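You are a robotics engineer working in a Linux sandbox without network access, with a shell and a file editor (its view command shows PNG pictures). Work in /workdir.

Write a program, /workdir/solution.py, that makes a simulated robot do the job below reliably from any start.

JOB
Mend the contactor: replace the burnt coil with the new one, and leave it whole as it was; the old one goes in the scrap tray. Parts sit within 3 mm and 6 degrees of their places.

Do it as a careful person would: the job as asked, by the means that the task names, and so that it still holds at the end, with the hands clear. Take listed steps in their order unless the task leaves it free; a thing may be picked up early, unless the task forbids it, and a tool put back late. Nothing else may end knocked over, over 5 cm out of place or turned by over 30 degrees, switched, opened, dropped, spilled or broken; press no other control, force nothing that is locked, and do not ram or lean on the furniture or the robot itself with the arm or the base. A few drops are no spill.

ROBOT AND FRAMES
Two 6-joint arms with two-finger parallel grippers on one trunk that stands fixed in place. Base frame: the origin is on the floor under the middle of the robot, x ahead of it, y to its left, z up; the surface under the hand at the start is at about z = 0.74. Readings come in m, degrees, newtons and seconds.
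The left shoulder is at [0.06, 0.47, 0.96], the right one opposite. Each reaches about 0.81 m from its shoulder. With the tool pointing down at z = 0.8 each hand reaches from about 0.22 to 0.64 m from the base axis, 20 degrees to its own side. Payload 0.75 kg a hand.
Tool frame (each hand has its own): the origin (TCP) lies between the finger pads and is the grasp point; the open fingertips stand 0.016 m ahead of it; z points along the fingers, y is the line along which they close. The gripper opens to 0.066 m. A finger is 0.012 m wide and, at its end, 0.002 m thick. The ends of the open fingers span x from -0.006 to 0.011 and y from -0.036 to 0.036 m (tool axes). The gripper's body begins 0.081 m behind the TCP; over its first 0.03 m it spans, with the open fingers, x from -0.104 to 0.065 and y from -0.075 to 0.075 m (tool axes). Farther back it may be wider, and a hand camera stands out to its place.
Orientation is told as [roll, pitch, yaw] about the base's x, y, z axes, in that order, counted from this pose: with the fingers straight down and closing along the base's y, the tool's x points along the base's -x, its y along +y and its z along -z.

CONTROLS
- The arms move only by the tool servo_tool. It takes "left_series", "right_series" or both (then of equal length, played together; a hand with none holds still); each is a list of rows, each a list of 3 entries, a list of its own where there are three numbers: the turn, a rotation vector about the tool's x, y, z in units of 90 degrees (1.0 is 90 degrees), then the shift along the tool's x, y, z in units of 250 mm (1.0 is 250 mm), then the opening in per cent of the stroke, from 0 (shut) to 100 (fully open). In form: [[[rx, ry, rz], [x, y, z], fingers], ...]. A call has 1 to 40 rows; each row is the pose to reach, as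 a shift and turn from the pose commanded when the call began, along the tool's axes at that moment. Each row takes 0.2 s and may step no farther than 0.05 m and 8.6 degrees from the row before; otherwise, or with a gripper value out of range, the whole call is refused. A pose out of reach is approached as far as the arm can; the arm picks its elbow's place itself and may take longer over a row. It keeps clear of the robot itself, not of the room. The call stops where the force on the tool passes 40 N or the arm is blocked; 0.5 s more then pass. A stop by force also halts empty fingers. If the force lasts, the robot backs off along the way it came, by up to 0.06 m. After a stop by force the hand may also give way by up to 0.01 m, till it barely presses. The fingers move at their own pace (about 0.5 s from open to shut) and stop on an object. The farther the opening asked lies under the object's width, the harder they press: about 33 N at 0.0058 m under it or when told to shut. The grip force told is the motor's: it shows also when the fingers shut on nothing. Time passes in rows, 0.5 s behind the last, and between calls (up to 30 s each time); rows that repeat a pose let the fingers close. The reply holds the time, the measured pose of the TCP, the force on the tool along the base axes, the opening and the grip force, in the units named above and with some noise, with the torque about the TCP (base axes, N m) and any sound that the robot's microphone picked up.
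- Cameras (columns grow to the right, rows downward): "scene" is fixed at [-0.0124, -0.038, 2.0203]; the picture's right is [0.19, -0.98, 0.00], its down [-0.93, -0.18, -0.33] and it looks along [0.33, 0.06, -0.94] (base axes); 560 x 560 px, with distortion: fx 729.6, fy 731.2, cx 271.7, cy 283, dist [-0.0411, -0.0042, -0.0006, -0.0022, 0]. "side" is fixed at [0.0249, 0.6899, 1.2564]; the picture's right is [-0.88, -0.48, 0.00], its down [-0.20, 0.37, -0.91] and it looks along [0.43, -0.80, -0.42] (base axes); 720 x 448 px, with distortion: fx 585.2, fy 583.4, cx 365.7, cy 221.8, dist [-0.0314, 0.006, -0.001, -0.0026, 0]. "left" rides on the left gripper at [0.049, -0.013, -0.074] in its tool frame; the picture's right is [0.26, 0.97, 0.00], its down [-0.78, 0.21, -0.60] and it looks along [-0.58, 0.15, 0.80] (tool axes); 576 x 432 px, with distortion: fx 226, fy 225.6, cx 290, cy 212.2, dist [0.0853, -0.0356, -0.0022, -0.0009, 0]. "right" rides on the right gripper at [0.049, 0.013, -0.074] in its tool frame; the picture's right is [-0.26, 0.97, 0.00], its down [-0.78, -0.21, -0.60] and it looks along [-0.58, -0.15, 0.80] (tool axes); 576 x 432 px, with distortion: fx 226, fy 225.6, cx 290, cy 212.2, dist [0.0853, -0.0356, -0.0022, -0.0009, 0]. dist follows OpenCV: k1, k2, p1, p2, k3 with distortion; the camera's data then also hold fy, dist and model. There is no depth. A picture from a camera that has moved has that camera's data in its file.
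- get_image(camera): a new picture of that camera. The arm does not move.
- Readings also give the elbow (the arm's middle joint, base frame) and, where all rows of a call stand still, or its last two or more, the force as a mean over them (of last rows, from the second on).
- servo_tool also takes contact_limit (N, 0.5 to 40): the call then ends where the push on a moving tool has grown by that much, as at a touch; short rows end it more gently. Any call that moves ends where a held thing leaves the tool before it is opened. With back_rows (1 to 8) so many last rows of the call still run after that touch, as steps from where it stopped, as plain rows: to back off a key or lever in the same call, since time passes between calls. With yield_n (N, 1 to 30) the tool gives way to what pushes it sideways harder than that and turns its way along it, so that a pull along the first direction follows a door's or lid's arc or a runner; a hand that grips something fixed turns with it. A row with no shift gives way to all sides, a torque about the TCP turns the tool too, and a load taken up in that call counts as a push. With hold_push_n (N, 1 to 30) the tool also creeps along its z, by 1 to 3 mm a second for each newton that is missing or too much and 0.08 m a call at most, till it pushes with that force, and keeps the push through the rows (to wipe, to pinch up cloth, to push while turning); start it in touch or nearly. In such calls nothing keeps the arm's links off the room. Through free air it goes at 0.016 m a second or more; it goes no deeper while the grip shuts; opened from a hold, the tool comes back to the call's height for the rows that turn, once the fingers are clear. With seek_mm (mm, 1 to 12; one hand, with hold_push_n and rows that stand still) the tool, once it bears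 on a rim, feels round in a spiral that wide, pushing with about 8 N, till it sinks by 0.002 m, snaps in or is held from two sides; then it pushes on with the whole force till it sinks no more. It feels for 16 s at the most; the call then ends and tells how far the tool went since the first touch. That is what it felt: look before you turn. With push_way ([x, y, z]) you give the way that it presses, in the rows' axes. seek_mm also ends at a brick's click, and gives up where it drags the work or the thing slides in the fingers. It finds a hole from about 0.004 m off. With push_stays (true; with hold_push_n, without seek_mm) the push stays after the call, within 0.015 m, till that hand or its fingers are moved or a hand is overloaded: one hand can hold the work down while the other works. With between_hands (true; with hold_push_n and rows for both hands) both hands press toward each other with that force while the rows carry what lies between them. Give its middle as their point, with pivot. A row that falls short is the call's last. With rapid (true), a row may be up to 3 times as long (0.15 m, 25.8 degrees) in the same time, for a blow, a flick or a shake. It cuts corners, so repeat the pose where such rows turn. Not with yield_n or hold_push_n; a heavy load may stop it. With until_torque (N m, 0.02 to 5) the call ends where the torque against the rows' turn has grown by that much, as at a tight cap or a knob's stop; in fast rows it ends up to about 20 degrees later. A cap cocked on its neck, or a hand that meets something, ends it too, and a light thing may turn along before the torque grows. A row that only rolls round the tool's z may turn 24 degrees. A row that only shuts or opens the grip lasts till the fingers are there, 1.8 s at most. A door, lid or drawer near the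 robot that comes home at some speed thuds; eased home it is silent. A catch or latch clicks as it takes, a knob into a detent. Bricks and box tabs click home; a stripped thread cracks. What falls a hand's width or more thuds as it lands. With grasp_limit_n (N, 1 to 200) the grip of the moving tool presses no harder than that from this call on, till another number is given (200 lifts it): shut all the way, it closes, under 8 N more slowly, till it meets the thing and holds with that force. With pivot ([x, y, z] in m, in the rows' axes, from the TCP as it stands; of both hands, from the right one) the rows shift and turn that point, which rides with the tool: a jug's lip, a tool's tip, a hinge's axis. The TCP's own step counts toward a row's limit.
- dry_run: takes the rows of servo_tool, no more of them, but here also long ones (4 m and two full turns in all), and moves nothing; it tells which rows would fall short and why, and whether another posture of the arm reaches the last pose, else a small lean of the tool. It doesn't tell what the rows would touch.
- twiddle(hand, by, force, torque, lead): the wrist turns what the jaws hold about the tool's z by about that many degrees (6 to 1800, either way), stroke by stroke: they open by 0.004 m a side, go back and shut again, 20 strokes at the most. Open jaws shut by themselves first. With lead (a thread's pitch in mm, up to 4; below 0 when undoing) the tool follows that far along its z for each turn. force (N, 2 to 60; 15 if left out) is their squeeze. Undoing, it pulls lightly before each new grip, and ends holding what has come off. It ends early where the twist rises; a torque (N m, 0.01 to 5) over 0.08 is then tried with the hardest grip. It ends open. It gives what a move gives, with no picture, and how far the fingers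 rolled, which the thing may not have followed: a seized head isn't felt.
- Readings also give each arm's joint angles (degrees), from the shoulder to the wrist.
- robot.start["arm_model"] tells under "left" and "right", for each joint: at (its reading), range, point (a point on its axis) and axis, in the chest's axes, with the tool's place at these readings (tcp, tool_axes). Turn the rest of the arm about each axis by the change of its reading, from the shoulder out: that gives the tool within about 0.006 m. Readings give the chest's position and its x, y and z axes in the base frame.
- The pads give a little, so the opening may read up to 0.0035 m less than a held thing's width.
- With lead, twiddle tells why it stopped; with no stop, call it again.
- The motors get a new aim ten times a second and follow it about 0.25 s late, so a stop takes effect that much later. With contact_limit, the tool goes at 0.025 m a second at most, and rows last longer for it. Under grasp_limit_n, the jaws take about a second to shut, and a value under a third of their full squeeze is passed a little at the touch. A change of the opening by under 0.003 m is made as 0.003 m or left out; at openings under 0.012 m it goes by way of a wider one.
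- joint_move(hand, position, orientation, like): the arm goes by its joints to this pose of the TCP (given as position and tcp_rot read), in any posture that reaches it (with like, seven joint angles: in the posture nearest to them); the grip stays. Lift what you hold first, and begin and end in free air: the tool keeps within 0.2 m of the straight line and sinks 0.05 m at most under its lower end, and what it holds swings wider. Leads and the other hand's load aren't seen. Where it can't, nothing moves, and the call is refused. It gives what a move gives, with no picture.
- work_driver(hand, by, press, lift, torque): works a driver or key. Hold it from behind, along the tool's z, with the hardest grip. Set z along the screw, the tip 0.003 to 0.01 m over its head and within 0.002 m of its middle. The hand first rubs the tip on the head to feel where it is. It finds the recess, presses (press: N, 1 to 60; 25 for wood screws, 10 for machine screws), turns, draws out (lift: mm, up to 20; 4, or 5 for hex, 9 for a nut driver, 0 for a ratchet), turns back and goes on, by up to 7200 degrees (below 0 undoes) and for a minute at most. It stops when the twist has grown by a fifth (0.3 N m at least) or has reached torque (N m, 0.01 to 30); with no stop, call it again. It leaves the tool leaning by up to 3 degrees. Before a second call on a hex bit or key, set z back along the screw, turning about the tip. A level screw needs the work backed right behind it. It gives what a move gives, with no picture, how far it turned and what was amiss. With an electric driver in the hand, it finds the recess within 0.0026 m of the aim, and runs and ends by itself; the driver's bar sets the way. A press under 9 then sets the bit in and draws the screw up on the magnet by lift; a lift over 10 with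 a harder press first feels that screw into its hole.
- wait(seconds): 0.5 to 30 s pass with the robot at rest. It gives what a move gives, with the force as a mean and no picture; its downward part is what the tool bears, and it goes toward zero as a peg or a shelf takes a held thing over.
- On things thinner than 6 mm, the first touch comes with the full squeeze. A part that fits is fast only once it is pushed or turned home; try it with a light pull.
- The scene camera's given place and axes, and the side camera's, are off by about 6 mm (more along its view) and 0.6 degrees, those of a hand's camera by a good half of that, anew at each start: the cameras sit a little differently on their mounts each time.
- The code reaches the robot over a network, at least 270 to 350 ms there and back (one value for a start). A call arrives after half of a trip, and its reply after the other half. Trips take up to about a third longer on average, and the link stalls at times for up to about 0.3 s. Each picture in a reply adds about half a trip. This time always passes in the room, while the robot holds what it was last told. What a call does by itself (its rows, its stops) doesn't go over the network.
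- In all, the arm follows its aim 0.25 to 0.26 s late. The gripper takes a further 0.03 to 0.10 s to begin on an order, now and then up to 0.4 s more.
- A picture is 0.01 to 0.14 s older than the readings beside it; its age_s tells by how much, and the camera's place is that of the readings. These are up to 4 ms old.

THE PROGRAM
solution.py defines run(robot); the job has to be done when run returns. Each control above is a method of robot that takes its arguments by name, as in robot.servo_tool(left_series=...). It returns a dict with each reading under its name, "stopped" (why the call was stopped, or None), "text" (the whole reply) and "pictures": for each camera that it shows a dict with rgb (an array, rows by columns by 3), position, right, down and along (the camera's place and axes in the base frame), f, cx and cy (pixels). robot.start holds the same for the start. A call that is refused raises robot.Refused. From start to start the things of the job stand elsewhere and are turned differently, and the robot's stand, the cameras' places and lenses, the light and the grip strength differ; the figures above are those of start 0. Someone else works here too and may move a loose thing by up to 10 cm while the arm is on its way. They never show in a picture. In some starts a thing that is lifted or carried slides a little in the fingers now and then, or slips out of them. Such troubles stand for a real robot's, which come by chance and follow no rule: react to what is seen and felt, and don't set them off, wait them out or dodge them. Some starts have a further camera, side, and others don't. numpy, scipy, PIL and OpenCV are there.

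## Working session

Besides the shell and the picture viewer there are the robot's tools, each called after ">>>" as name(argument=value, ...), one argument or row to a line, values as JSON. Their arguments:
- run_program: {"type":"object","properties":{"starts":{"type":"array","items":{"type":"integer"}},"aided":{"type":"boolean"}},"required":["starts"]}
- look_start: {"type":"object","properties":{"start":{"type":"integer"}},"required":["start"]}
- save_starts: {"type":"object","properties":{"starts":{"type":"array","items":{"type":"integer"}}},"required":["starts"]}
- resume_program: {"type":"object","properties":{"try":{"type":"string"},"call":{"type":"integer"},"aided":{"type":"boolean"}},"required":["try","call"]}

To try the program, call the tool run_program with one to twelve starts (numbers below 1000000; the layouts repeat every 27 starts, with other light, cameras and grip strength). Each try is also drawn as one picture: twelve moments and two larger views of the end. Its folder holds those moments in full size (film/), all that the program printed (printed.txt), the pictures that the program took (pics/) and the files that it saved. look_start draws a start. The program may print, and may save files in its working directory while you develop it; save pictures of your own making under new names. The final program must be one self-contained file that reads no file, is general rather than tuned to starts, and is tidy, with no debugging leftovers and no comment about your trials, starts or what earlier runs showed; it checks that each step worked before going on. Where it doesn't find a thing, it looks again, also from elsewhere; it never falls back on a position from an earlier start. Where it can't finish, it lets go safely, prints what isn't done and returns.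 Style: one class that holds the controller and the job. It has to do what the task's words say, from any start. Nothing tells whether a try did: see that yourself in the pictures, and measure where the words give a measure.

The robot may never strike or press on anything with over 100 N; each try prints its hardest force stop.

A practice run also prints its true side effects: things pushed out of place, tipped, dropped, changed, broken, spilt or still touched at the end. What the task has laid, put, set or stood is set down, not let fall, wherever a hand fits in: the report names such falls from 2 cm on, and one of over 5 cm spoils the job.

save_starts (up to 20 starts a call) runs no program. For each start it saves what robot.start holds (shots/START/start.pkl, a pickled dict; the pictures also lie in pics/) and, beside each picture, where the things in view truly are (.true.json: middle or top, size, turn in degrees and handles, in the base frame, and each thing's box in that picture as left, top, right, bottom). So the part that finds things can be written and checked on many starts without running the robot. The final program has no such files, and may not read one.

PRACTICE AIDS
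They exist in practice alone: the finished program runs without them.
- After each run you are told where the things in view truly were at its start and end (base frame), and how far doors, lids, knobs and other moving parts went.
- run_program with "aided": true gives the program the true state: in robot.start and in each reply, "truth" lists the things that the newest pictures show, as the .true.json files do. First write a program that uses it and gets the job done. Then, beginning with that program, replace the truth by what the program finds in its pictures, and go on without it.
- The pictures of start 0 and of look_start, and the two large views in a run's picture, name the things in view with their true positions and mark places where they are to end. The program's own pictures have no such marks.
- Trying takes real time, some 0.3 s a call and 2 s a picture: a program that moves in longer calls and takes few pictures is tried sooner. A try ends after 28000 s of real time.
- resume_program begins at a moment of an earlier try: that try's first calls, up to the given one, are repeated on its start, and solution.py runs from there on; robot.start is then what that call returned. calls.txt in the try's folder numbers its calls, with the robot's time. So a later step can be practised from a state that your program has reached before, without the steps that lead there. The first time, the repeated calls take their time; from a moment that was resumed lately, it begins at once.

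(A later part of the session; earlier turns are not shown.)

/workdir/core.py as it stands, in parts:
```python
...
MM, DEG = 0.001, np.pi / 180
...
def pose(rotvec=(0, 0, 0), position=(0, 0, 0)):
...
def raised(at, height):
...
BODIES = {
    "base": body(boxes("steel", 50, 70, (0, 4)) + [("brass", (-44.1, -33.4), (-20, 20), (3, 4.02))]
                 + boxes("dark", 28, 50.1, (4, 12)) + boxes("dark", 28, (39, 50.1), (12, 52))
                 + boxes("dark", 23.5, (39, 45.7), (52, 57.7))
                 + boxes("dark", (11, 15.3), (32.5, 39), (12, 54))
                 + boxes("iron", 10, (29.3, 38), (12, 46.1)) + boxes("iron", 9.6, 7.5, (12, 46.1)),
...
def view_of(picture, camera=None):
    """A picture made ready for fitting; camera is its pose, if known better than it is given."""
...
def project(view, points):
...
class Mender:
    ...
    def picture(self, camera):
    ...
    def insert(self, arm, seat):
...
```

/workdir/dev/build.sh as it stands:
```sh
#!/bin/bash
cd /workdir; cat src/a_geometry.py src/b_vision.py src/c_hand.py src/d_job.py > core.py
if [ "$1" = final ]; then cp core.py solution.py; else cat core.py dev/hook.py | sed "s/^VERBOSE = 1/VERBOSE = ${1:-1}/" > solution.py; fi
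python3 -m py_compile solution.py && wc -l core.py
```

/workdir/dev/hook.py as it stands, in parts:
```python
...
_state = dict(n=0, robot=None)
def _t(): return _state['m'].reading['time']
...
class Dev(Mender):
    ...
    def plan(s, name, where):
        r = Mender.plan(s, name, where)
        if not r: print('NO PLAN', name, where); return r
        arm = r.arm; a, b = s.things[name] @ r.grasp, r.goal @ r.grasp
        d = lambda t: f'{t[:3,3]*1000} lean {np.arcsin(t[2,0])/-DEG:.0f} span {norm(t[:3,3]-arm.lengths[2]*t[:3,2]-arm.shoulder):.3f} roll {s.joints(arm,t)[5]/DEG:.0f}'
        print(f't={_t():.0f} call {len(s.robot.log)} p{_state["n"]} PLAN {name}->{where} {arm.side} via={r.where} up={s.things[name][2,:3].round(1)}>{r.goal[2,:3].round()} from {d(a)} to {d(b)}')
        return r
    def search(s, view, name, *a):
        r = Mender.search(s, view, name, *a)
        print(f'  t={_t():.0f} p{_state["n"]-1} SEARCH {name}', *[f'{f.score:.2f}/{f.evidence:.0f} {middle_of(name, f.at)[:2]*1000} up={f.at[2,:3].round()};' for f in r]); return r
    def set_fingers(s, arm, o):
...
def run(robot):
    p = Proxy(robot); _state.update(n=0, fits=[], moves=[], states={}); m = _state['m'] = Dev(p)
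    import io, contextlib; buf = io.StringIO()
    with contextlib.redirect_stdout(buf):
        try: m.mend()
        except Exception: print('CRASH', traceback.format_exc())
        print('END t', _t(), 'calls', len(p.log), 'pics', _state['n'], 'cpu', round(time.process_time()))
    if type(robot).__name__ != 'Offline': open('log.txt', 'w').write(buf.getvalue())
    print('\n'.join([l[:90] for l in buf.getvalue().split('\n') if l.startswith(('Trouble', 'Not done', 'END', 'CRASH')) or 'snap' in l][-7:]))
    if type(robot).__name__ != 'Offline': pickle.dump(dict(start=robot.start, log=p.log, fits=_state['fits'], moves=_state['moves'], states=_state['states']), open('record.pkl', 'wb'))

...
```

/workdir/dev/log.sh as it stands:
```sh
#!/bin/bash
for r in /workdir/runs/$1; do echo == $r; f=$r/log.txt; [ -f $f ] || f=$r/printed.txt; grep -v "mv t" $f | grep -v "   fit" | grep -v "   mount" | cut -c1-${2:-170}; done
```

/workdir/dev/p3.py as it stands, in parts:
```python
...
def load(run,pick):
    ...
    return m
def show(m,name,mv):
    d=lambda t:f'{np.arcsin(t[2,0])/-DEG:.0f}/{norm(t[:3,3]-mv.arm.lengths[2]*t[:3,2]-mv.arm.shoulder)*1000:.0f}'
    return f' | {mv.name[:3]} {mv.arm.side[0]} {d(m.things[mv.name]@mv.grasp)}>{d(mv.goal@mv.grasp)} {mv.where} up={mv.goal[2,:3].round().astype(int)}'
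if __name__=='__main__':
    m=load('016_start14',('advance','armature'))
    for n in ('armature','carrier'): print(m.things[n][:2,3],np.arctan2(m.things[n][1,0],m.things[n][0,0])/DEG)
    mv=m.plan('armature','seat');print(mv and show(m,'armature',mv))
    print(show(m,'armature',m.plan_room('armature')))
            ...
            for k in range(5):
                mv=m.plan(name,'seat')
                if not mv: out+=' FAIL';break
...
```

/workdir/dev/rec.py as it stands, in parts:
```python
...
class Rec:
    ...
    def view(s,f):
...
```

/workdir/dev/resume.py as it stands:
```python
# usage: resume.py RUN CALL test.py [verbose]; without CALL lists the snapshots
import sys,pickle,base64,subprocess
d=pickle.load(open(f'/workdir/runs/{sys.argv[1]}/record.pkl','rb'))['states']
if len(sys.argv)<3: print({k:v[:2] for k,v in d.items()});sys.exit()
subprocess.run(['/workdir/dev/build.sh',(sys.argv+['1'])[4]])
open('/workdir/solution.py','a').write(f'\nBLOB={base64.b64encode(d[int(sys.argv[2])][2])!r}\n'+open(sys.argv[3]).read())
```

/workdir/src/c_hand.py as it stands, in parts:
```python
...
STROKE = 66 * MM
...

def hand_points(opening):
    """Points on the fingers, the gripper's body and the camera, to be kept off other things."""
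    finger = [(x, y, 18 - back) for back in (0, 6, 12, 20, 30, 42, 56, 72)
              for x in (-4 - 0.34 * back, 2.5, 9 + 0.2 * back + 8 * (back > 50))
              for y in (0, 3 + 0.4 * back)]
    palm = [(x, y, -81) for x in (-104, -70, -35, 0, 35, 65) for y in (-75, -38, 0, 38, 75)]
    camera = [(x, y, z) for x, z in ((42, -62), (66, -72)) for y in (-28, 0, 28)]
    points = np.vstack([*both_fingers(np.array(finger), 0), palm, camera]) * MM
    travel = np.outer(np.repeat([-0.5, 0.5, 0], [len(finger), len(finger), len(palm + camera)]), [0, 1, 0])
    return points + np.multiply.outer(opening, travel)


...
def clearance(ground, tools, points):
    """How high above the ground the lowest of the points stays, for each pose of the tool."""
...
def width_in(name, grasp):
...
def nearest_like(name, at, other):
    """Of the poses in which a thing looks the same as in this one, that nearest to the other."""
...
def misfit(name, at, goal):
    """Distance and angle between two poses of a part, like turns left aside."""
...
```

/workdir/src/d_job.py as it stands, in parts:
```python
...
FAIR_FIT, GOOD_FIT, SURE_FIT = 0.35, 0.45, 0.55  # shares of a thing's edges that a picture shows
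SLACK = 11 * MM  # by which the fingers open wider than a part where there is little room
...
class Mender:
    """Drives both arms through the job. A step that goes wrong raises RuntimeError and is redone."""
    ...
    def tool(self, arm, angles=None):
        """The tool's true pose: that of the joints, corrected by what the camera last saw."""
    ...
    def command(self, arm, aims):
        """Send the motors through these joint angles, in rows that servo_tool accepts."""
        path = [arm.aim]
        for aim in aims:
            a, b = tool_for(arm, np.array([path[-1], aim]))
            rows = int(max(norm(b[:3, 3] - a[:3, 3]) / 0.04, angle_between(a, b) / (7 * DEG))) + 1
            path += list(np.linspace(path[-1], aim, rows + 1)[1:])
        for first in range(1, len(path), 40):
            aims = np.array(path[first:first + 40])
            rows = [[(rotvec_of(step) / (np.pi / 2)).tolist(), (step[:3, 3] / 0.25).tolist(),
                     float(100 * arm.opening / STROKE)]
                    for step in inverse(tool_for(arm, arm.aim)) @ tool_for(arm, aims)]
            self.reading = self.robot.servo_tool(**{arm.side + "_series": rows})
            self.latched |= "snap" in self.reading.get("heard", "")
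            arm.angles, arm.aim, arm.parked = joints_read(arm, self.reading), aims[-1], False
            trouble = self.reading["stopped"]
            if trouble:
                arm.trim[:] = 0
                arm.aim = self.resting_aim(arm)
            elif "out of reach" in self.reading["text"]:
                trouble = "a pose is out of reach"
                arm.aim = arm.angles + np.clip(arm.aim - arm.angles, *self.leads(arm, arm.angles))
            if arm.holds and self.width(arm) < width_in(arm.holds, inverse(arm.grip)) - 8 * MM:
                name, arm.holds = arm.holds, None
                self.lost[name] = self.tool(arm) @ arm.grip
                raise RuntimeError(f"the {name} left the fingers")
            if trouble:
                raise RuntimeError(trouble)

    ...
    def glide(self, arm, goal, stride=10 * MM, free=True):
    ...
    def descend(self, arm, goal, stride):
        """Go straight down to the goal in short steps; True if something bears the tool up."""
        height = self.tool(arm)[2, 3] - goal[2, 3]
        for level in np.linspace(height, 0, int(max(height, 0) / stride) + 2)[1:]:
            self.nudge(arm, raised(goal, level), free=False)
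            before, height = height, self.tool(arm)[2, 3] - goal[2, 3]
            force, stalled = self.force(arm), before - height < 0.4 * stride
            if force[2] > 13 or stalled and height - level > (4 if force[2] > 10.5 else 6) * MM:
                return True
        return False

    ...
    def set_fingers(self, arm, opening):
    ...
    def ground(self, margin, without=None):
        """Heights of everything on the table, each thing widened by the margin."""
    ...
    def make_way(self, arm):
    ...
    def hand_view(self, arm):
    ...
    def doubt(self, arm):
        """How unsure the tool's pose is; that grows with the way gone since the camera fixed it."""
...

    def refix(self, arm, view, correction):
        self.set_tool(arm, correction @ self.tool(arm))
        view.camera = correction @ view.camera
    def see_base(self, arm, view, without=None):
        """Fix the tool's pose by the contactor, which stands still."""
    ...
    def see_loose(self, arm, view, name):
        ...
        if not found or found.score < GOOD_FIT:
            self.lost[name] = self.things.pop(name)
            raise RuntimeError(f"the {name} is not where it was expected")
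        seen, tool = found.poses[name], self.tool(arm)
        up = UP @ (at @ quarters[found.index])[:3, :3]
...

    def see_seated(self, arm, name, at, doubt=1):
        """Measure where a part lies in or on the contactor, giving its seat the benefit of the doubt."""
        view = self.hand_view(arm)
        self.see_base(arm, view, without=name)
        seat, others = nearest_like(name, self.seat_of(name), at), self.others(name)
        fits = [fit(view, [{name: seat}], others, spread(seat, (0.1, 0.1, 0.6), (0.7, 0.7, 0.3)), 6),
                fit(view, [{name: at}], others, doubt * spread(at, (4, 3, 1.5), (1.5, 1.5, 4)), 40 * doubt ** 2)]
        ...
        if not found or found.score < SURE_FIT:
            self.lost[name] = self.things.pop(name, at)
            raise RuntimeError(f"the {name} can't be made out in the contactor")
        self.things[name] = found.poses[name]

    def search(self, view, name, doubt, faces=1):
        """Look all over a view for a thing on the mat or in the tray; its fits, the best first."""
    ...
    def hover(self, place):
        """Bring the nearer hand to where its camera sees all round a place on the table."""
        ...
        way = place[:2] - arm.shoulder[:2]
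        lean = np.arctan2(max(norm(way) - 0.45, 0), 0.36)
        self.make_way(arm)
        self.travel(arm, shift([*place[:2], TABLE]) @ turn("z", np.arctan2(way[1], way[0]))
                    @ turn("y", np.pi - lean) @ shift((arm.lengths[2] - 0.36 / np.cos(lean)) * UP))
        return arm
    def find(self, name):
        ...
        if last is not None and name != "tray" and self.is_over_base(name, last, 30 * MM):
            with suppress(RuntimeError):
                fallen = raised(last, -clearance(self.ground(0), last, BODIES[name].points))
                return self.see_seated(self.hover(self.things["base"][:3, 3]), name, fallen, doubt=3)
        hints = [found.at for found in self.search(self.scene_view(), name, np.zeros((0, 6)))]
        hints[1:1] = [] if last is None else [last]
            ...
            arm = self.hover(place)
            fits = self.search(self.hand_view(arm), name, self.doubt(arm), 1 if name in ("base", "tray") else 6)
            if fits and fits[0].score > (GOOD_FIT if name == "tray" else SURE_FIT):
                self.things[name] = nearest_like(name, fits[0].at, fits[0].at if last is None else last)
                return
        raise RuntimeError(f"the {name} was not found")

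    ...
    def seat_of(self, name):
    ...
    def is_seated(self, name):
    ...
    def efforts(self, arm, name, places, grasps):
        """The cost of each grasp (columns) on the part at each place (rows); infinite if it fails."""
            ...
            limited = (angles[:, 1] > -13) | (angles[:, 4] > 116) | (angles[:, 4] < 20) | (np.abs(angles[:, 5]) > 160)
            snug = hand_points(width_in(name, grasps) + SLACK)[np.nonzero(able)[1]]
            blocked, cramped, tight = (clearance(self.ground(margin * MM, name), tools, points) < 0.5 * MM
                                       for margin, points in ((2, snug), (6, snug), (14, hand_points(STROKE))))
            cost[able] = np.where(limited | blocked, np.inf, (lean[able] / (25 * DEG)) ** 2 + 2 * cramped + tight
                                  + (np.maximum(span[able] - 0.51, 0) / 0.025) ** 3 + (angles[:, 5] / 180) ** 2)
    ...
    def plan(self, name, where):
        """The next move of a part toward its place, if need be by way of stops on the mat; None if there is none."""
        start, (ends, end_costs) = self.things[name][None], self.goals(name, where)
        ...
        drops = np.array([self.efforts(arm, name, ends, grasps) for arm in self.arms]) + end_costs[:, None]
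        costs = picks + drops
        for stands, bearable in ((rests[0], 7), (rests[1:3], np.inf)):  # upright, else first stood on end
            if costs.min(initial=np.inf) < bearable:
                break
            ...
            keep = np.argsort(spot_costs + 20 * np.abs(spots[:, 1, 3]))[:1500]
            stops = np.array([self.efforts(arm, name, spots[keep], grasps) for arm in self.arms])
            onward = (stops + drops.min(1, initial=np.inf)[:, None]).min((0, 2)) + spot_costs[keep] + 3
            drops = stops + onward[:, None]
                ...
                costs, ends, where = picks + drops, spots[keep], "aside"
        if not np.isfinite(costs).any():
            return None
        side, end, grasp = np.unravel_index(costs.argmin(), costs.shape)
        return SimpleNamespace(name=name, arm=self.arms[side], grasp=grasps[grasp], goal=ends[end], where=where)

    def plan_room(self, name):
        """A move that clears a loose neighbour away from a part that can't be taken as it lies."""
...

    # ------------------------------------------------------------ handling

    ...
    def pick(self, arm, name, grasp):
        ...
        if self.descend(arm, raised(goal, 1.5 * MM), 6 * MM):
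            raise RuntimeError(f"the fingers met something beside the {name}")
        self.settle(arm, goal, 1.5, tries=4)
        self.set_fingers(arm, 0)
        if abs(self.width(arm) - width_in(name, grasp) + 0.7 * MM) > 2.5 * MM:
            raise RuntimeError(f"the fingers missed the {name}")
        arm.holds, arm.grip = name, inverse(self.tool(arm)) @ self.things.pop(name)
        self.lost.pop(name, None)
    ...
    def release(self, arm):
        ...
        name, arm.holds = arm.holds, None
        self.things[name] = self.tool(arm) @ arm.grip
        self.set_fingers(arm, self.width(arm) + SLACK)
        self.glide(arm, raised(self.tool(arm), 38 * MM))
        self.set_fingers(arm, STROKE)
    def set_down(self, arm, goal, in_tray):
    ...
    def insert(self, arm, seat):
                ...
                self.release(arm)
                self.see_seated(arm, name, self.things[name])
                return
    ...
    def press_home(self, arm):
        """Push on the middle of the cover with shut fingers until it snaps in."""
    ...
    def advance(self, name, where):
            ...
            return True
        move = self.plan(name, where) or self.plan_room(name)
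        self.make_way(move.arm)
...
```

```bash
cd /workdir && python3 dev/resume.py 016_start14; dev/log.sh 016_start14 | tail -32 | cut -c1-140 | head -14; grep "fit.*armature'\]" runs/016_start14/log.txt | tail -22 | cut -c1-140
```

```text
{3: ('advance', 'cover'), 28: ('advance', 'carrier'), 49: ('advance', 'armature'), 72: ('advance', 'burnt coil'), 97: ('advance', 'burnt coil'), 121: ('advance', 'new coil'), 133: ('insert', 'new coil'), 158: ('advance', 'armature'), 160: ('recover', ()), 164: ('advance', 'armature'), 166: ('recover', ())}
  t=96 descend touch=False e=[ 0.35 -0.47  1.64] F=[1.5, -0.9, 5.8]
  t=99 grip 19.5 F=[-0.2, -1.2, 7.0] skew=[0.51 0.21 0.55] off=[-3.96  7.56  0.74]
  t=102 p11 grip moved [-0.73  0.66  2.03] [-0.04  0.06  0.12]
  t=111 descend touch=True e=[ 2.01  0.18 21.27] F=[-3.7, 0.9, 17.0]
t=118 call 72 p13 PLAN burnt coil->tray left final=False from [446.15 153.63 781.77] lean 20 span 0.459 roll 75 to [261.3  -76.42 769.77] le
  t=132 descend touch=False e=[ 0.88 -0.97  0.57] F=[-4.1, 2.8, 5.3]
  t=136 grip 47.7 F=[-7.8, 4.7, 6.0] skew=[ 0.05 -0.1   0.85] off=[-3.37  7.26  2.04]
  t=147 descend touch=True e=[-0.02 -1.75 25.2 ] F=[-8.3, 18.9, 9.9]
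t=153 call 97 p17 PLAN burnt coil->tray right final=True from [262.95 -83.04 770.03] lean 15 span 0.447 roll -116 to [448.45 -63.03 774.03] 
  t=179 descend touch=False e=[0.09 1.11 2.07] F=[2.1, 4.2, 5.4]
  t=182 grip 45.4 F=[-2.5, -4.9, 5.7] skew=[ 1.    0.74 -0.  ] off=[-3.12  0.43  3.9 ]
  t=195 descend touch=True e=[ 1.44  0.57 22.92] F=[-7.9, -9.0, 11.6]
t=200 call 121 p21 PLAN new coil->seat left final=True from [324.05 -11.12 770.  ] lean -0 span 0.549 roll -89 to [446.19 147.33 782.  ] lea
  t=222 descend touch=False e=[-0.09  0.07  1.52] F=[0.2, 0.1, 5.4]
   fit p11 ['armature'] s=0.39 n=177 u=0.2 d=[ 0.01  0.01 -0.  ] r=[ 0.01 -0.   -0.02]
   fit p11 ['armature'] s=0.68 n=186 u=1.7 d=[ 0.65 -0.73 -2.03] r=[ 0.06 -0.04 -0.12]
   fit p11 ['armature'] s=0.71 n=187 u=1.2 d=[ 0.81 -0.88 -2.59] r=[-0.34 -0.36 -0.23]
   fit p12 ['armature'] s=0.66 n=243 u=1.2 d=[ 2.44  0.9  -1.8 ] r=[ 0.01 -0.02  0.21]
   fit p28 ['armature'] s=0.03 n=218 u=0.7 d=[ 3.57 -5.89  0.09] r=[-0.   -0.   -0.19]
   fit p29 ['armature'] s=0.68 n=92 u=1.8 d=[-2.13 16.08  0.  ] r=[-0.    0.    1.06]
   fit p29 ['armature'] s=0.69 n=92 u=1.4 d=[ -0.06 -12.32  -0.01] r=[0.   0.   1.26]
   fit p29 ['armature'] s=0.39 n=89 u=2.1 d=[15.89 -8.58  0.02] r=[-0.    0.    2.24]
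```

```bash
cd /workdir && sed -i "s/m=load('016_start14',('advance','armature'))/m=load('016_start14',('recover',()))/" dev/p3.py && python3 dev/p3.py
```

```text
[0.36 0.28] 1.2567424837903365
[0.32 0.28] 0.45955385007987803
NoneTraceback (most recent call last):
  File "/workdir/dev/p3.py", line 17, in <module>
    print(show(m,'armature',m.plan_room('armature')))
                            ~~~~~~~~~~~^^^^^^^^^^^^
  File "<string>", line 1061, in plan_room
RuntimeError: there is no way to move the armature
```

```bash
cd /workdir && cat > /tmp/q.py <<'E'
import sys;sys.path.insert(0,'/workdir/dev')
from p3 import *
m=load('016_start14',('recover',()))
for n,a in m.things.items(): print(n,a[:3,3]*1000)
exec(open('/workdir/dev/rec.py').read().split("exec(open('/workdir/core.py').read())")[1])
R=Rec('016_start14')
a=R.picture(28)['rgb'][...,::-1];b=R.picture(29)['rgb'][...,::-1]
v=view_of(R.picture(29));c=project(v,m.things['armature'][:3,3][None])[0]
b=cv2.resize(cv2.getRectSubPix(b.copy(),(108,108),tuple(c.tolist())),(432,432),interpolation=cv2.INTER_CUBIC)
cv2.imwrite('/workdir/pics/m.png',np.hstack([a,b]))
E
python3 /tmp/q.py
```

```text
base [446.17 149.83 740.  ]
tray [451.75 -65.89 740.  ]
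cover [300.2  138.59 740.  ]
carrier [320.77 281.1  740.  ]
burnt coil [453.07 -64.87 744.  ]
new coil [446.64 149.11 752.11]
armature [359.05 276.62 740.  ]Traceback (most recent call last):
  File "/tmp/q.py", line 6, in <module>
    R=Rec('016_start14')
  File "<string>", line 7, in __init__
NameError: name 'glob' is not defined. Did you forget to import 'glob'?
```

View /workdir/pics/m.png

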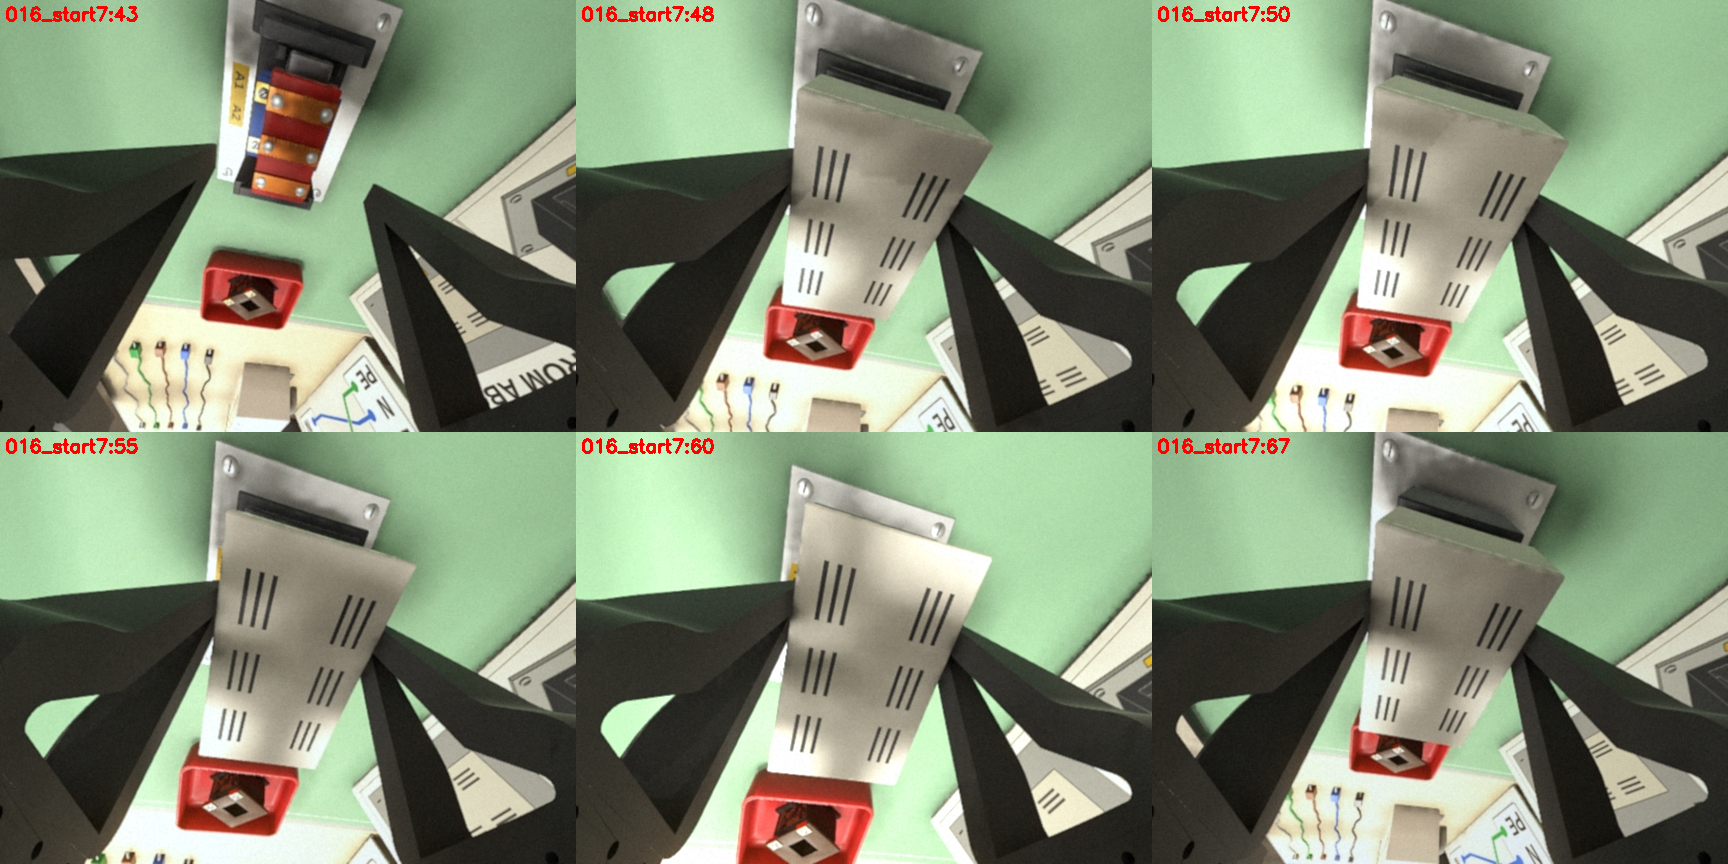

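```bash
cd /workdir && cat > dev/ed.py <<'E'
class Ed:
    def __init__(s,p): s.p='/workdir/'+p; s.s=open(s.p).read()
    def __enter__(s): return s
    def __exit__(s,t,*a):
        if t is None: open(s.p,'w').write(s.s)
    def rep(s,a,b,n=1):
        assert s.s.count(a)==n or n==0 and a in s.s,(a,s.s.count(a))
        s.s=s.s.replace(a,b)
    def between(s,a,b,new):
        i=s.s.index(a);j=s.s.index(b,i);s.s=s.s[:i]+new+s.s[j:]
E
python3 - <<'E'
exec(open('/workdir/dev/ed.py').read())
with Ed('src/c_hand.py') as e:
    e.rep('def hand_points(opening):','def hand_points(opening, flare=0.4):')
    e.rep('3 + 0.4 * back','3 + flare * back')
with Ed('src/d_job.py') as e:
    e.between('            snug = hand_points(','            cost[able]','''            snug = (width_in(name, grasps) + SLACK)[np.nonzero(able)[1]]
            blocked, cramped, tight = (
                clearance(self.ground(margin * MM, name), tools, points) < 0.5 * MM
                for margin, points in ((0, hand_points(snug, flare=0)), (6, hand_points(snug)), (14, hand_points(STROKE))))
''')
    e.rep('+ 2 * cramped','+ 3 * cramped')
    e.between('    def plan_room(','    # ------------------------------------------------------------ handling','')
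    e.rep('''        if not np.isfinite(costs).any():
            return None
''','''        if not np.isfinite(costs).any():
            self.lose(name, "can't be taken as it lies")
''')
    e.rep('''by way of stops on the mat; None if there is none."""''','''by way of stops on the mat."""''')
    e.rep('return SimpleNamespace(name=name, arm=self.arms[side], grasp=grasps[grasp], goal=ends[end], where=where)','return self.arms[side], grasps[grasp], ends[end], where')
    e.between('        move = self.plan(name, where) or','        return False','''        arm, grasp, goal, where = self.plan(name, where)
        self.make_way(arm)
        self.pick(arm, name, grasp)
        if where == "seat":
            self.insert(arm, goal)
            if name == "cover" and self.is_seated(name):
                self.press_home(arm)
        else:
            self.set_down(arm, goal, where == "tray")
''')
    e.rep('''                self.lost[name] = self.tool(arm) @ arm.grip
                raise RuntimeError(f"the {name} left the fingers")
''','''                self.things[name] = self.tool(arm) @ arm.grip
                self.lose(name, "left the fingers")
''')
    e.rep('''            self.lost[name] = self.things.pop(name)
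            raise RuntimeError(f"the {name} is not where it was expected")
''','''            self.lose(name, "is not where it was expected")
''')
    e.rep('''            self.lost[name] = self.things.pop(name, at)
            raise RuntimeError(f"the {name} can't be made out in the contactor")
''','''            self.lose(name, "can't be made out in the contactor")
''')
    e.rep('def see_seated(self, arm, name, at, doubt=1):','def see_seated(self, arm, name, doubt=1):')
    e.rep('''        view = self.hand_view(arm)
        self.see_base(arm, view, without=name)
        seat, others = nearest_like(name, self.seat_of(name), at), self.others(name)
''','''        view, at, seat, others = self.hand_view(arm), self.things[name], self.seat_of(name), self.others(name)
        self.see_base(arm, view, without=name)
''')
    e.rep('self.see_seated(arm, name, self.things[name])','self.see_seated(arm, name)')
    e.rep('''            with suppress(RuntimeError):
                fallen = raised(last, -clearance(self.ground(0), last, BODIES[name].points))
                return self.see_seated(self.hover(self.things["base"][:3, 3]), name, fallen, doubt=3)
''','''            arm = self.hover(self.things["base"][:3, 3])
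            self.things[name] = raised(last, -clearance(self.ground(0), last, BODIES[name].points))
            with suppress(RuntimeError):
                return self.see_seated(arm, name, doubt=3)
            self.things.pop(name, None)
''')
    e.rep('''    def refix(self''','''    def lose(self, name, reason):
        self.lost[name] = self.things.pop(name)
        raise RuntimeError(f"the {name} {reason}")

    def refix(self''')
with Ed('dev/hook.py') as e:
    e.rep('''        if not r: print('NO PLAN', name, where); return r
        arm = r.arm; a, b = s.things[name] @ r.grasp, r.goal @ r.grasp
''','''        arm, g, goal, via = r; a, b = s.things[name] @ g, goal @ g
''')
    e.rep('via={r.where}','via={via}');e.rep('{r.goal[2,:3].round()}','{goal[2,:3].round()}')
with Ed('dev/p1.py') as e:
    e.between('            mv=m.plan','            d=lambda','''            try: arm,g,goal,final=m.plan(name,where);final=final==where
            except RuntimeError as e: out+=' FAIL';break
''')
with Ed('dev/p3.py') as e:
    e.rep('def show(','''def P(m,name,where):
    try: return SimpleNamespace(name=name,**dict(zip(('arm','grasp','goal','where'),m.plan(name,where))))
    except RuntimeError: return None
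def show(''')
    e.rep("m.plan('armature','seat')","P(m,'armature','seat')");e.rep("m.plan(name,'seat')","P(m,name,'seat')")
    e.rep("    print(show(m,'armature',m.plan_room('armature')))\n","")
E
dev/build.sh 2; python3 dev/p3.py
```

```text
1249 core.py
[0.36 0.28] 1.2567424837903365
[0.32 0.28] 0.45955385007987803
 | arm l -0/357>-0/506 seat up=[0 0 1]
new coil 1 [ 531.31 -171.31] | new r -35/545>55/424 aside up=[0 0 1] | new l -10/501>-10/517 seat up=[0 0 1] 4
new coil 3 [ 524.14 -135.45] | new r 50/433>-40/508 aside up=[0 1 0] | new r -50/454>40/451 aside up=[0 0 1] | new l -10/501>-10/517 seat up=[0 0 1] 8
new coil 5 [520. -60.] | new l -45/568>45/385 aside up=[ 0 -1  0] | new r -35/412>55/424 aside up=[0 0 1] | new l 10/434>10/521 seat up=[0 0 1] 8
armature 1 [522.07  47.73] | arm r 55/540>-35/471 aside up=[0 0 1] | arm l -10/510>-10/519 seat up=[0 0 1] 2
armature 3 [497.93 247.73] | arm l 40/408>-50/494 aside up=[ 0 -1  0] | arm l 55/502>-35/509 aside up=[0 0 1] | arm l 10/499>10/523 seat up=[0 0 1] 4
armature 5 [260.   0.] | arm l 50/400>-40/421 aside up=[ 0 -1  0] | arm r -40/393>50/480 seat up=[0 0 1] 4
carrier 1 [275.   131.34] | car l -40/358>50/431 seat up=[0 0 1] 2
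carrier 3 [250.  80.] FAIL 2
carrier 5 [520. -60.] | car r -40/534>50/442 aside up=[0 1 0] | car l -40/335>50/431 seat up=[0 0 1] 5
cover 1 [452.02 167.98] | cov l -50/317>40/434 seat up=[0 0 1] 0
cover 3 [276.42 115.6 ] | cov l -50/321>40/378 aside up=[ 0 -1  0] | cov l -45/405>45/504 aside up=[0 0 1] | cov l 5/371>5/522 seat up=[0 0 1] 3
cover 5 [500. 160.] | cov l -45/446>45/400 aside up=[0 1 0] | cov r -50/362>40/467 aside up=[0 0 1] | cov l 5/464>5/522 seat up=[0 0 1] 3
new coil 1 [272.     6.14] | new l 45/438>-45/464 seat up=[0 0 1] 5
new coil 3 [ 333.86 -132.  ] | new r 45/498>-45/353 aside up=[ 0 -1  0] | new r 45/408>-45/399 aside up=[0 0 1] | new l 20/465>20/511 seat up=[0 0 1] 10
new coil 5 [ 260. -140.] FAIL 6
armature 1 [312.27 277.93] | arm l -45/436>45/464 seat up=[0 0 1] 0
armature 3 [380. 308.] | arm l -35/260>55/460 aside up=[ 0 -1  0] | arm r -40/511>50/530 seat up=[0 0 1] 6
armature 5 [360. 300.] FAIL 3
carrier 1 [449.66 282.59] | car l -40/336>50/457 seat up=[0 0 1] 2
carrier 3 [467.07 207.07] FAIL 3
carrier 5 [300. -80.] | car r 35/554>-55/352 aside up=[0 1 0] | car l 40/466>-50/455 seat up=[0 0 1] 4
cover 1 [288.5  154.72] | cov l 0/397>0/442 aside up=[0 1 0] | cov l -45/474>45/452 seat up=[0 0 1] 4
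cover 3 [397. 260.] | cov l -50/482>40/516 aside up=[0 1 0] | cov l -50/304>40/459 seat up=[0 0 1] 3
cover 5 [300.  80.] | cov l -50/347>40/456 aside up=[ 0 -1  0] | cov r -45/353>45/523 seat up=[0 0 1] 2
```

```bash
cd /workdir && python3 - <<'E'
exec(open('/workdir/dev/ed.py').read())
with Ed('src/d_job.py') as e:
    e.rep('''        costs = picks + drops
        for stands, bearable in ((rests[0], 7), (rests[1:3], np.inf)):  # upright, else first stood on end
''','''        if where == "seat":
            drops += 12 * (grasps[:, 2, 2] > -np.cos(37 * DEG))
        costs = picks + drops
        # A stop is upright. A fallen part may first have to stand on end, and before that be turned as it lies.
        for stands, bearable in ((rests[0], 7), (rests[1:3], np.inf), (rests[3:], np.inf)):
''')
    e.rep('''            stops = np.array([self.efforts(arm, name, spots[keep], grasps) for arm in self.arms])
''','''            stops = np.array([np.vstack([self.efforts(arm, name, some, grasps) for some in np.array_split(spots[keep], 6)])
                              for arm in self.arms])
''')
E
dev/build.sh 2; /usr/bin/time -v python3 dev/p3.py 2>&1 | grep -E "FAIL|Maximum res|seat" | cut -c1-220
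```

```text
1253 core.py
```

```bash
cd /workdir && echo "    import resource; print('MB',resource.getrusage(0).ru_maxrss/1000)" >> dev/p3.py; python3 dev/p3.py 2>&1 | cut -c1-220
```

```text
[0.36 0.28] 1.2567424837903365
[0.32 0.28] 0.45955385007987803
 | arm l -0/357>-0/506 seat up=[0 0 1]
new coil 1 [ 531.31 -171.31] | new r -35/545>55/424 aside up=[0 0 1] | new l -10/501>-10/517 seat up=[0 0 1] 3
new coil 3 [ 524.14 -135.45] | new r 50/433>-40/508 aside up=[0 1 0] | new r -50/454>40/451 aside up=[0 0 1] | new l -10/501>-10/517 seat up=[0 0 1] 8
new coil 5 [520. -60.] | new l -45/568>45/385 aside up=[ 0 -1  0] | new r -35/412>55/424 aside up=[0 0 1] | new l 10/434>10/521 seat up=[0 0 1] 8
armature 1 [522.07  47.73] | arm r 55/540>-35/471 aside up=[0 0 1] | arm l -10/510>-10/519 seat up=[0 0 1] 2
armature 3 [497.93 247.73] | arm l 40/408>-50/494 aside up=[ 0 -1  0] | arm l 55/502>-35/509 aside up=[0 0 1] | arm l 10/499>10/523 seat up=[0 0 1] 5
armature 5 [260.   0.] | arm l 50/400>-40/421 aside up=[ 0 -1  0] | arm r 55/369>-35/508 seat up=[0 0 1] 6
carrier 1 [275.   131.34] | car l -40/358>50/463 aside up=[0 0 1] | car l 10/508>10/524 seat up=[0 0 1] 2
carrier 3 [250.  80.] | car l 0/441>0/416 aside up=[-1  0  0] | car r 40/504>-50/487 aside up=[ 0 -1  0] | car r -40/478>50/502 aside up=[0 0 1] | car l 10/368>10/524 seat up=[0 0 1] 9
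carrier 5 [520. -60.] | car r -40/534>50/442 aside up=[0 1 0] | car l -40/335>50/463 aside up=[0 0 1] | car l 10/508>10/524 seat up=[0 0 1] 5
cover 1 [452.02 167.98] | cov l -55/307>35/444 seat up=[0 0 1] 1
cover 3 [276.42 115.6 ] | cov l -50/321>40/378 aside up=[ 0 -1  0] | cov l -45/405>45/504 aside up=[0 0 1] | cov l 5/371>5/522 seat up=[0 0 1] 3
cover 5 [500. 160.] | cov l -45/446>45/400 aside up=[0 1 0] | cov r -50/362>40/467 aside up=[0 0 1] | cov l 5/464>5/522 seat up=[0 0 1] 3
new coil 1 [272.     6.14] | new l 45/438>-45/440 aside up=[0 0 1] | new l -15/345>-15/520 seat up=[0 0 1] 5
new coil 3 [ 333.86 -132.  ] | new r 45/498>-45/353 aside up=[ 0 -1  0] | new r 45/408>-45/399 aside up=[0 0 1] | new l 20/465>20/511 seat up=[0 0 1] 10
new coil 5 [ 260. -140.] | new r -0/387>-0/528 aside up=[ 0  0 -1] | new l 40/469>-50/452 aside up=[ 0 -1  0] | new r -50/335>40/437 aside up=[0 0 1] | new l 20/458>20/511 seat up=[0 0 1] 19
armature 1 [312.27 277.93] | arm l 55/456>-35/478 seat up=[0 0 1] 2
armature 3 [380. 308.] | arm l -35/260>55/460 aside up=[ 0 -1  0] | arm r 55/522>-35/556 seat up=[0 0 1] 6
armature 5 [360. 300.] | arm l 5/331>5/504 aside up=[ 0  0 -1] | arm l 40/401>-50/463 aside up=[ 0 -1  0] | arm r 55/342>-35/556 seat up=[0 0 1] 11
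carrier 1 [449.66 282.59] | car l 55/323>-35/478 seat up=[0 0 1] 3
carrier 3 [467.07 207.07] | car l 5/467>5/505 aside up=[-1  0  0] | car r -45/387>45/514 aside up=[0 1 0] | car l 55/462>-35/478 seat up=[0 0 1] 10
carrier 5 [300. -80.] | car r 35/554>-55/352 aside up=[0 1 0] | car l 45/459>-45/336 aside up=[0 0 1] | car l 20/409>20/513 seat up=[0 0 1] 6
cover 1 [288.5  154.72] | cov l 0/397>0/442 aside up=[0 1 0] | cov l -45/474>45/416 aside up=[0 0 1] | cov l 15/496>15/512 seat up=[0 0 1] 4
cover 3 [397. 260.] | cov l -50/482>40/516 aside up=[0 1 0] | cov l -55/298>35/468 seat up=[0 0 1] 3
cover 5 [300.  80.] | cov l -50/347>40/456 aside up=[ 0 -1  0] | cov r -55/337>35/544 seat up=[0 0 1] 3
MB 421.82
```

```bash
cd /workdir && sed -i 's/np.cos(37 \* DEG)/np.cos(32 * DEG)/' src/d_job.py && cat > dev/chaos.py <<'E'

# ---- chaos: deliberate mishaps, chosen by the start's joint angles
class Chaos(Dev):
    def setup(s):
        s.rng = np.random.default_rng(int(abs(s.robot.start['left_position'][1]) * 1e4) + SEED); s.picks = 0
        s.when = set(s.rng.choice(8, DROPS, replace=False)); s.due = False
    def pick(s, arm, name, grasp):
        Dev.pick(s, arm, name, grasp); s.due = s.picks in s.when; s.picks += 1
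    def follow(s, arm, path, free=True):
        if s.due and arm.holds and sys._getframe(1).f_code.co_name == 'travel':
            s.due = False; k = s.rng.integers(1, len(path))
            Dev.follow(s, arm, path[:k], free)
            if s.rng.random() < TILT: s.glide(arm, raised(s.tool(arm), 15 * MM) @ pose(np.array([s.rng.uniform(-25, 25), s.rng.uniform(-30, 30), 0]) * DEG))
            print(f't={_t():.0f} CHAOS drop {arm.holds} row {k}/{len(path)} at', (s.tool(arm) @ arm.grip)[:3, 3] * 1000)
            name, arm.holds = arm.holds, None; s.set_fingers(arm, STROKE); arm.holds = name; arm.opening = 0
            s.glide(arm, raised(s.tool(arm), 30 * MM)) if 0 else None
            arm.holds = None; arm.opening = STROKE; s.things[name] = s.tool(arm) @ arm.grip; s.lose(name, 'left the fingers')
        Dev.follow(s, arm, path, free)
    def mend(s): s.setup(); Dev.mend(s)
Dev0 = Dev
_run = run
def run(robot):
    _state['cls'] = Chaos; _run(robot)
E
python3 - <<'E'
exec(open('/workdir/dev/ed.py').read())
with Ed('dev/hook.py') as e:
    e.rep("m = _state['m'] = Dev(p)","m = _state['m'] = _state.get('cls', Dev)(p)")
E
dev/build.sh 2; cat > dev/v4.py <<'E'
exec(open('/workdir/dev/rec.py').read())
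rng=np.random.default_rng(0)
for d in sorted(glob.glob('/workdir/runs/016_*'))[int(sys.argv[1])::4]:
    R=Rec(d.split('/')[-1]);seen=set()
    for f in R.fits:
        n=list(f['guesses'][0])[0]
        if f['tries']==30 and f['found'] and f['found']['score']>.45 and n not in seen and n!='tray' and f['guesses'][0][n][2,3]<.745:
            seen.add(n);v=R.view(f);m=Mender(SimpleNamespace(start=R.start));m.things=dict(f['fixed']);true=f['found']['poses'][n]
            t0=time.time();r=m.search(v,n,f['twists'][:6],6);t=time.time()-t0
            print(d[-7:],f['pic'],n,f"{f['found']['score']:.2f}",*[f'| {x.score:.2f}/{x.evidence:.0f} {misfit(n,x.at,true)[0]*1000:.0f}mm {misfit(n,x.at,true)[1]/DEG:.0f}d' for x in r],f'{t:.0f}s',flush=True)
E
(python3 dev/v4.py 0 > /tmp/a.txt & python3 dev/v4.py 1 > /tmp/b.txt; wait); cat /tmp/a.txt /tmp/b.txt
```

```text
1253 core.py
start12 4 cover 1.00 | 1.00/462 0mm 1d | 0.57/139 30mm 1d | 1.00/11 213mm 119d | 0.50/7 158mm 108d 16s
start12 8 carrier 0.87 | 0.86/156 0mm 1d | 0.86/156 0mm 1d | 0.55/52 20mm 1d | 0.11/-3 241mm 103d 12s
start12 12 armature 0.60 | 0.55/37 3mm 0d | 0.56/28 32mm 0d | 0.49/21 5mm 0d 10s
start12 16 burnt coil 0.84 | 0.84/127 1mm 1d 8s
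start12 17 new coil 0.91 | 0.92/131 1mm 1d | 0.91/127 1mm 1d | 0.91/127 1mm 1d 24s
start17 4 cover 0.97 | 0.97/450 0mm 1d | 0.58/151 30mm 1d | 0.97/45 142mm 119d | 0.66/25 424mm 179d 17s
start17 8 carrier 0.83 | 0.82/146 1mm 1d | 0.82/144 1mm 1d | 0.54/47 21mm 1d | 0.35/-2 336mm 179d 14s
start17 12 armature 0.81 | 0.81/104 1mm 0d | 0.81/103 1mm 0d | 0.66/60 11mm 0d | 0.03/-9 490mm 110d 12s
start17 16 burnt coil 0.72 | 0.72/110 0mm 0d | 0.08/-49 70mm 131d 17s
start17 17 new coil 0.85 | 0.85/138 0mm 1d | 0.85/137 0mm 1d | 0.85/136 0mm 1d | 0.75/10 206mm 179d 27s
start21 4 cover 0.96 | 0.96/409 1mm 1d | 0.60/111 31mm 1d | 0.54/101 4mm 1d | 0.37/-3 321mm 179d 17s
start21 8 carrier 0.81 | 0.82/178 1mm 1d | 0.78/162 1mm 1d | 0.52/32 23mm 90d | 0.32/-3 371mm 15d 13s
start21 12 armature 0.78 | 0.78/94 1mm 0d | 0.72/76 5mm 0d | 0.66/60 9mm 0d | 0.20/-4 411mm 120d 11s
start21 16 burnt coil 0.86 | 0.86/140 2mm 1d | 0.80/97 2mm 180d | 0.76/90 2mm 180d | 0.67/12 241mm 180d 29s
start21 21 new coil 0.92 | 0.92/153 1mm 2d | 0.92/151 1mm 2d | 0.92/150 1mm 2d 24s
start14 4 cover 0.96 | 0.96/444 0mm 1d | 0.56/136 30mm 1d | 0.66/28 251mm 179d | 0.63/27 117mm 179d 17s
start14 8 carrier 0.90 | 0.89/175 1mm 1d | 0.88/173 1mm 1d | 0.88/173 1mm 1d | 0.53/3 364mm 179d 15s
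start14 12 armature 0.66 | 0.69/69 2mm 0d | 0.68/67 2mm 0d | 0.55/32 9mm 0d | 0.92/11 361mm 120d 11s
start14 16 burnt coil 0.88 | 0.88/153 1mm 0d | 0.88/153 1mm 0d | 0.88/151 1mm 0d 25s
start14 21 new coil 0.84 | 0.84/137 0mm 0d | 0.85/136 0mm 0d | 0.84/128 0mm 0d 23s
start18 4 cover 0.98 | 0.98/450 1mm 1d | 0.58/148 30mm 1d | 0.60/20 252mm 179d | 0.39/-7 33mm 179d 18s
start18 8 carrier 0.79 | 0.79/153 1mm 1d | 0.79/152 1mm 1d | 0.55/38 35mm 119d | 0.63/-2 372mm 99d 13s
start18 12 armature 0.80 | 0.80/97 2mm 0d | 0.68/70 6mm 0d | 0.66/48 32mm 0d | 0.53/7 387mm 91d 12s
start18 16 burnt coil 0.87 | 0.89/155 2mm 1d | 0.86/150 2mm 1d | 0.87/150 2mm 1d | 0.20/-35 136mm 92d 29s
start18 27 new coil 0.85 | 0.85/144 1mm 0d | 0.85/142 1mm 0d | 0.85/141 1mm 0d | 0.81/37 201mm 180d 27s
start23 4 cover 0.94 | 0.94/425 1mm 0d | 0.67/36 116mm 90d | 0.44/4 338mm 180d | 0.50/3 536mm 90d 15s
start23 8 carrier 0.86 | 0.86/166 1mm 1d | 0.86/162 1mm 1d | 0.86/161 1mm 1d | 0.74/5 366mm 179d 14s
start23 12 armature 0.69 | 0.67/66 1mm 0d | 0.68/66 1mm 0d | 0.54/33 7mm 0d | 0.48/4 433mm 90d 12s
start23 16 burnt coil 0.84 | 0.84/147 2mm 1d | 0.83/144 2mm 1d | 0.83/143 2mm 1d | 0.00/-15 168mm 179d 29s
start23 21 new coil 0.87 | 0.88/145 1mm 1d | 0.87/143 1mm 1d | 0.86/139 1mm 1d 23s
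```

```bash
cd /workdir && python3 - <<'E'
exec(open('/workdir/dev/ed.py').read())
with Ed('src/d_job.py') as e:
    e.rep('''            fits = self.search(self.hand_view(arm), name, self.doubt(arm), 1 if name in ("base", "tray") else 6)
            if fits and fits[0].score > (GOOD_FIT if name == "tray" else SURE_FIT):
                self.things[name] = nearest_like(name, fits[0].at, fits[0].at if last is None else last)
                return
''','''            for found in self.search(self.hand_view(arm), name, self.doubt(arm), 1 if name in ("base", "tray") else 6):
                if found.score > (GOOD_FIT if name == "tray" else SURE_FIT) and found.size > 130:
                    self.things[name] = nearest_like(name, found.at, found.at if last is None else last)
                    return
''')
    e.rep('0.45, 0), 0.36)','0.45, 0), 0.32)');e.rep('0.36 / np.cos(lean)','0.32 / np.cos(lean)')
    e.rep('''            raise RuntimeError(f"the fingers met something beside the {name}")
''','''            self.lose(name, "does not let the fingers down beside it")
''')
    e.rep('''            raise RuntimeError(f"the fingers missed the {name}")
''','''            self.lose(name, "is not between the fingers")
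''')
with Ed('dev/hook.py') as e:
    e.rep("{f.score:.2f}/{f.evidence:.0f} ","{f.score:.2f}/{f.size:.0f} ")
E
dev/build.sh 2
```

```text
1253 core.py
```

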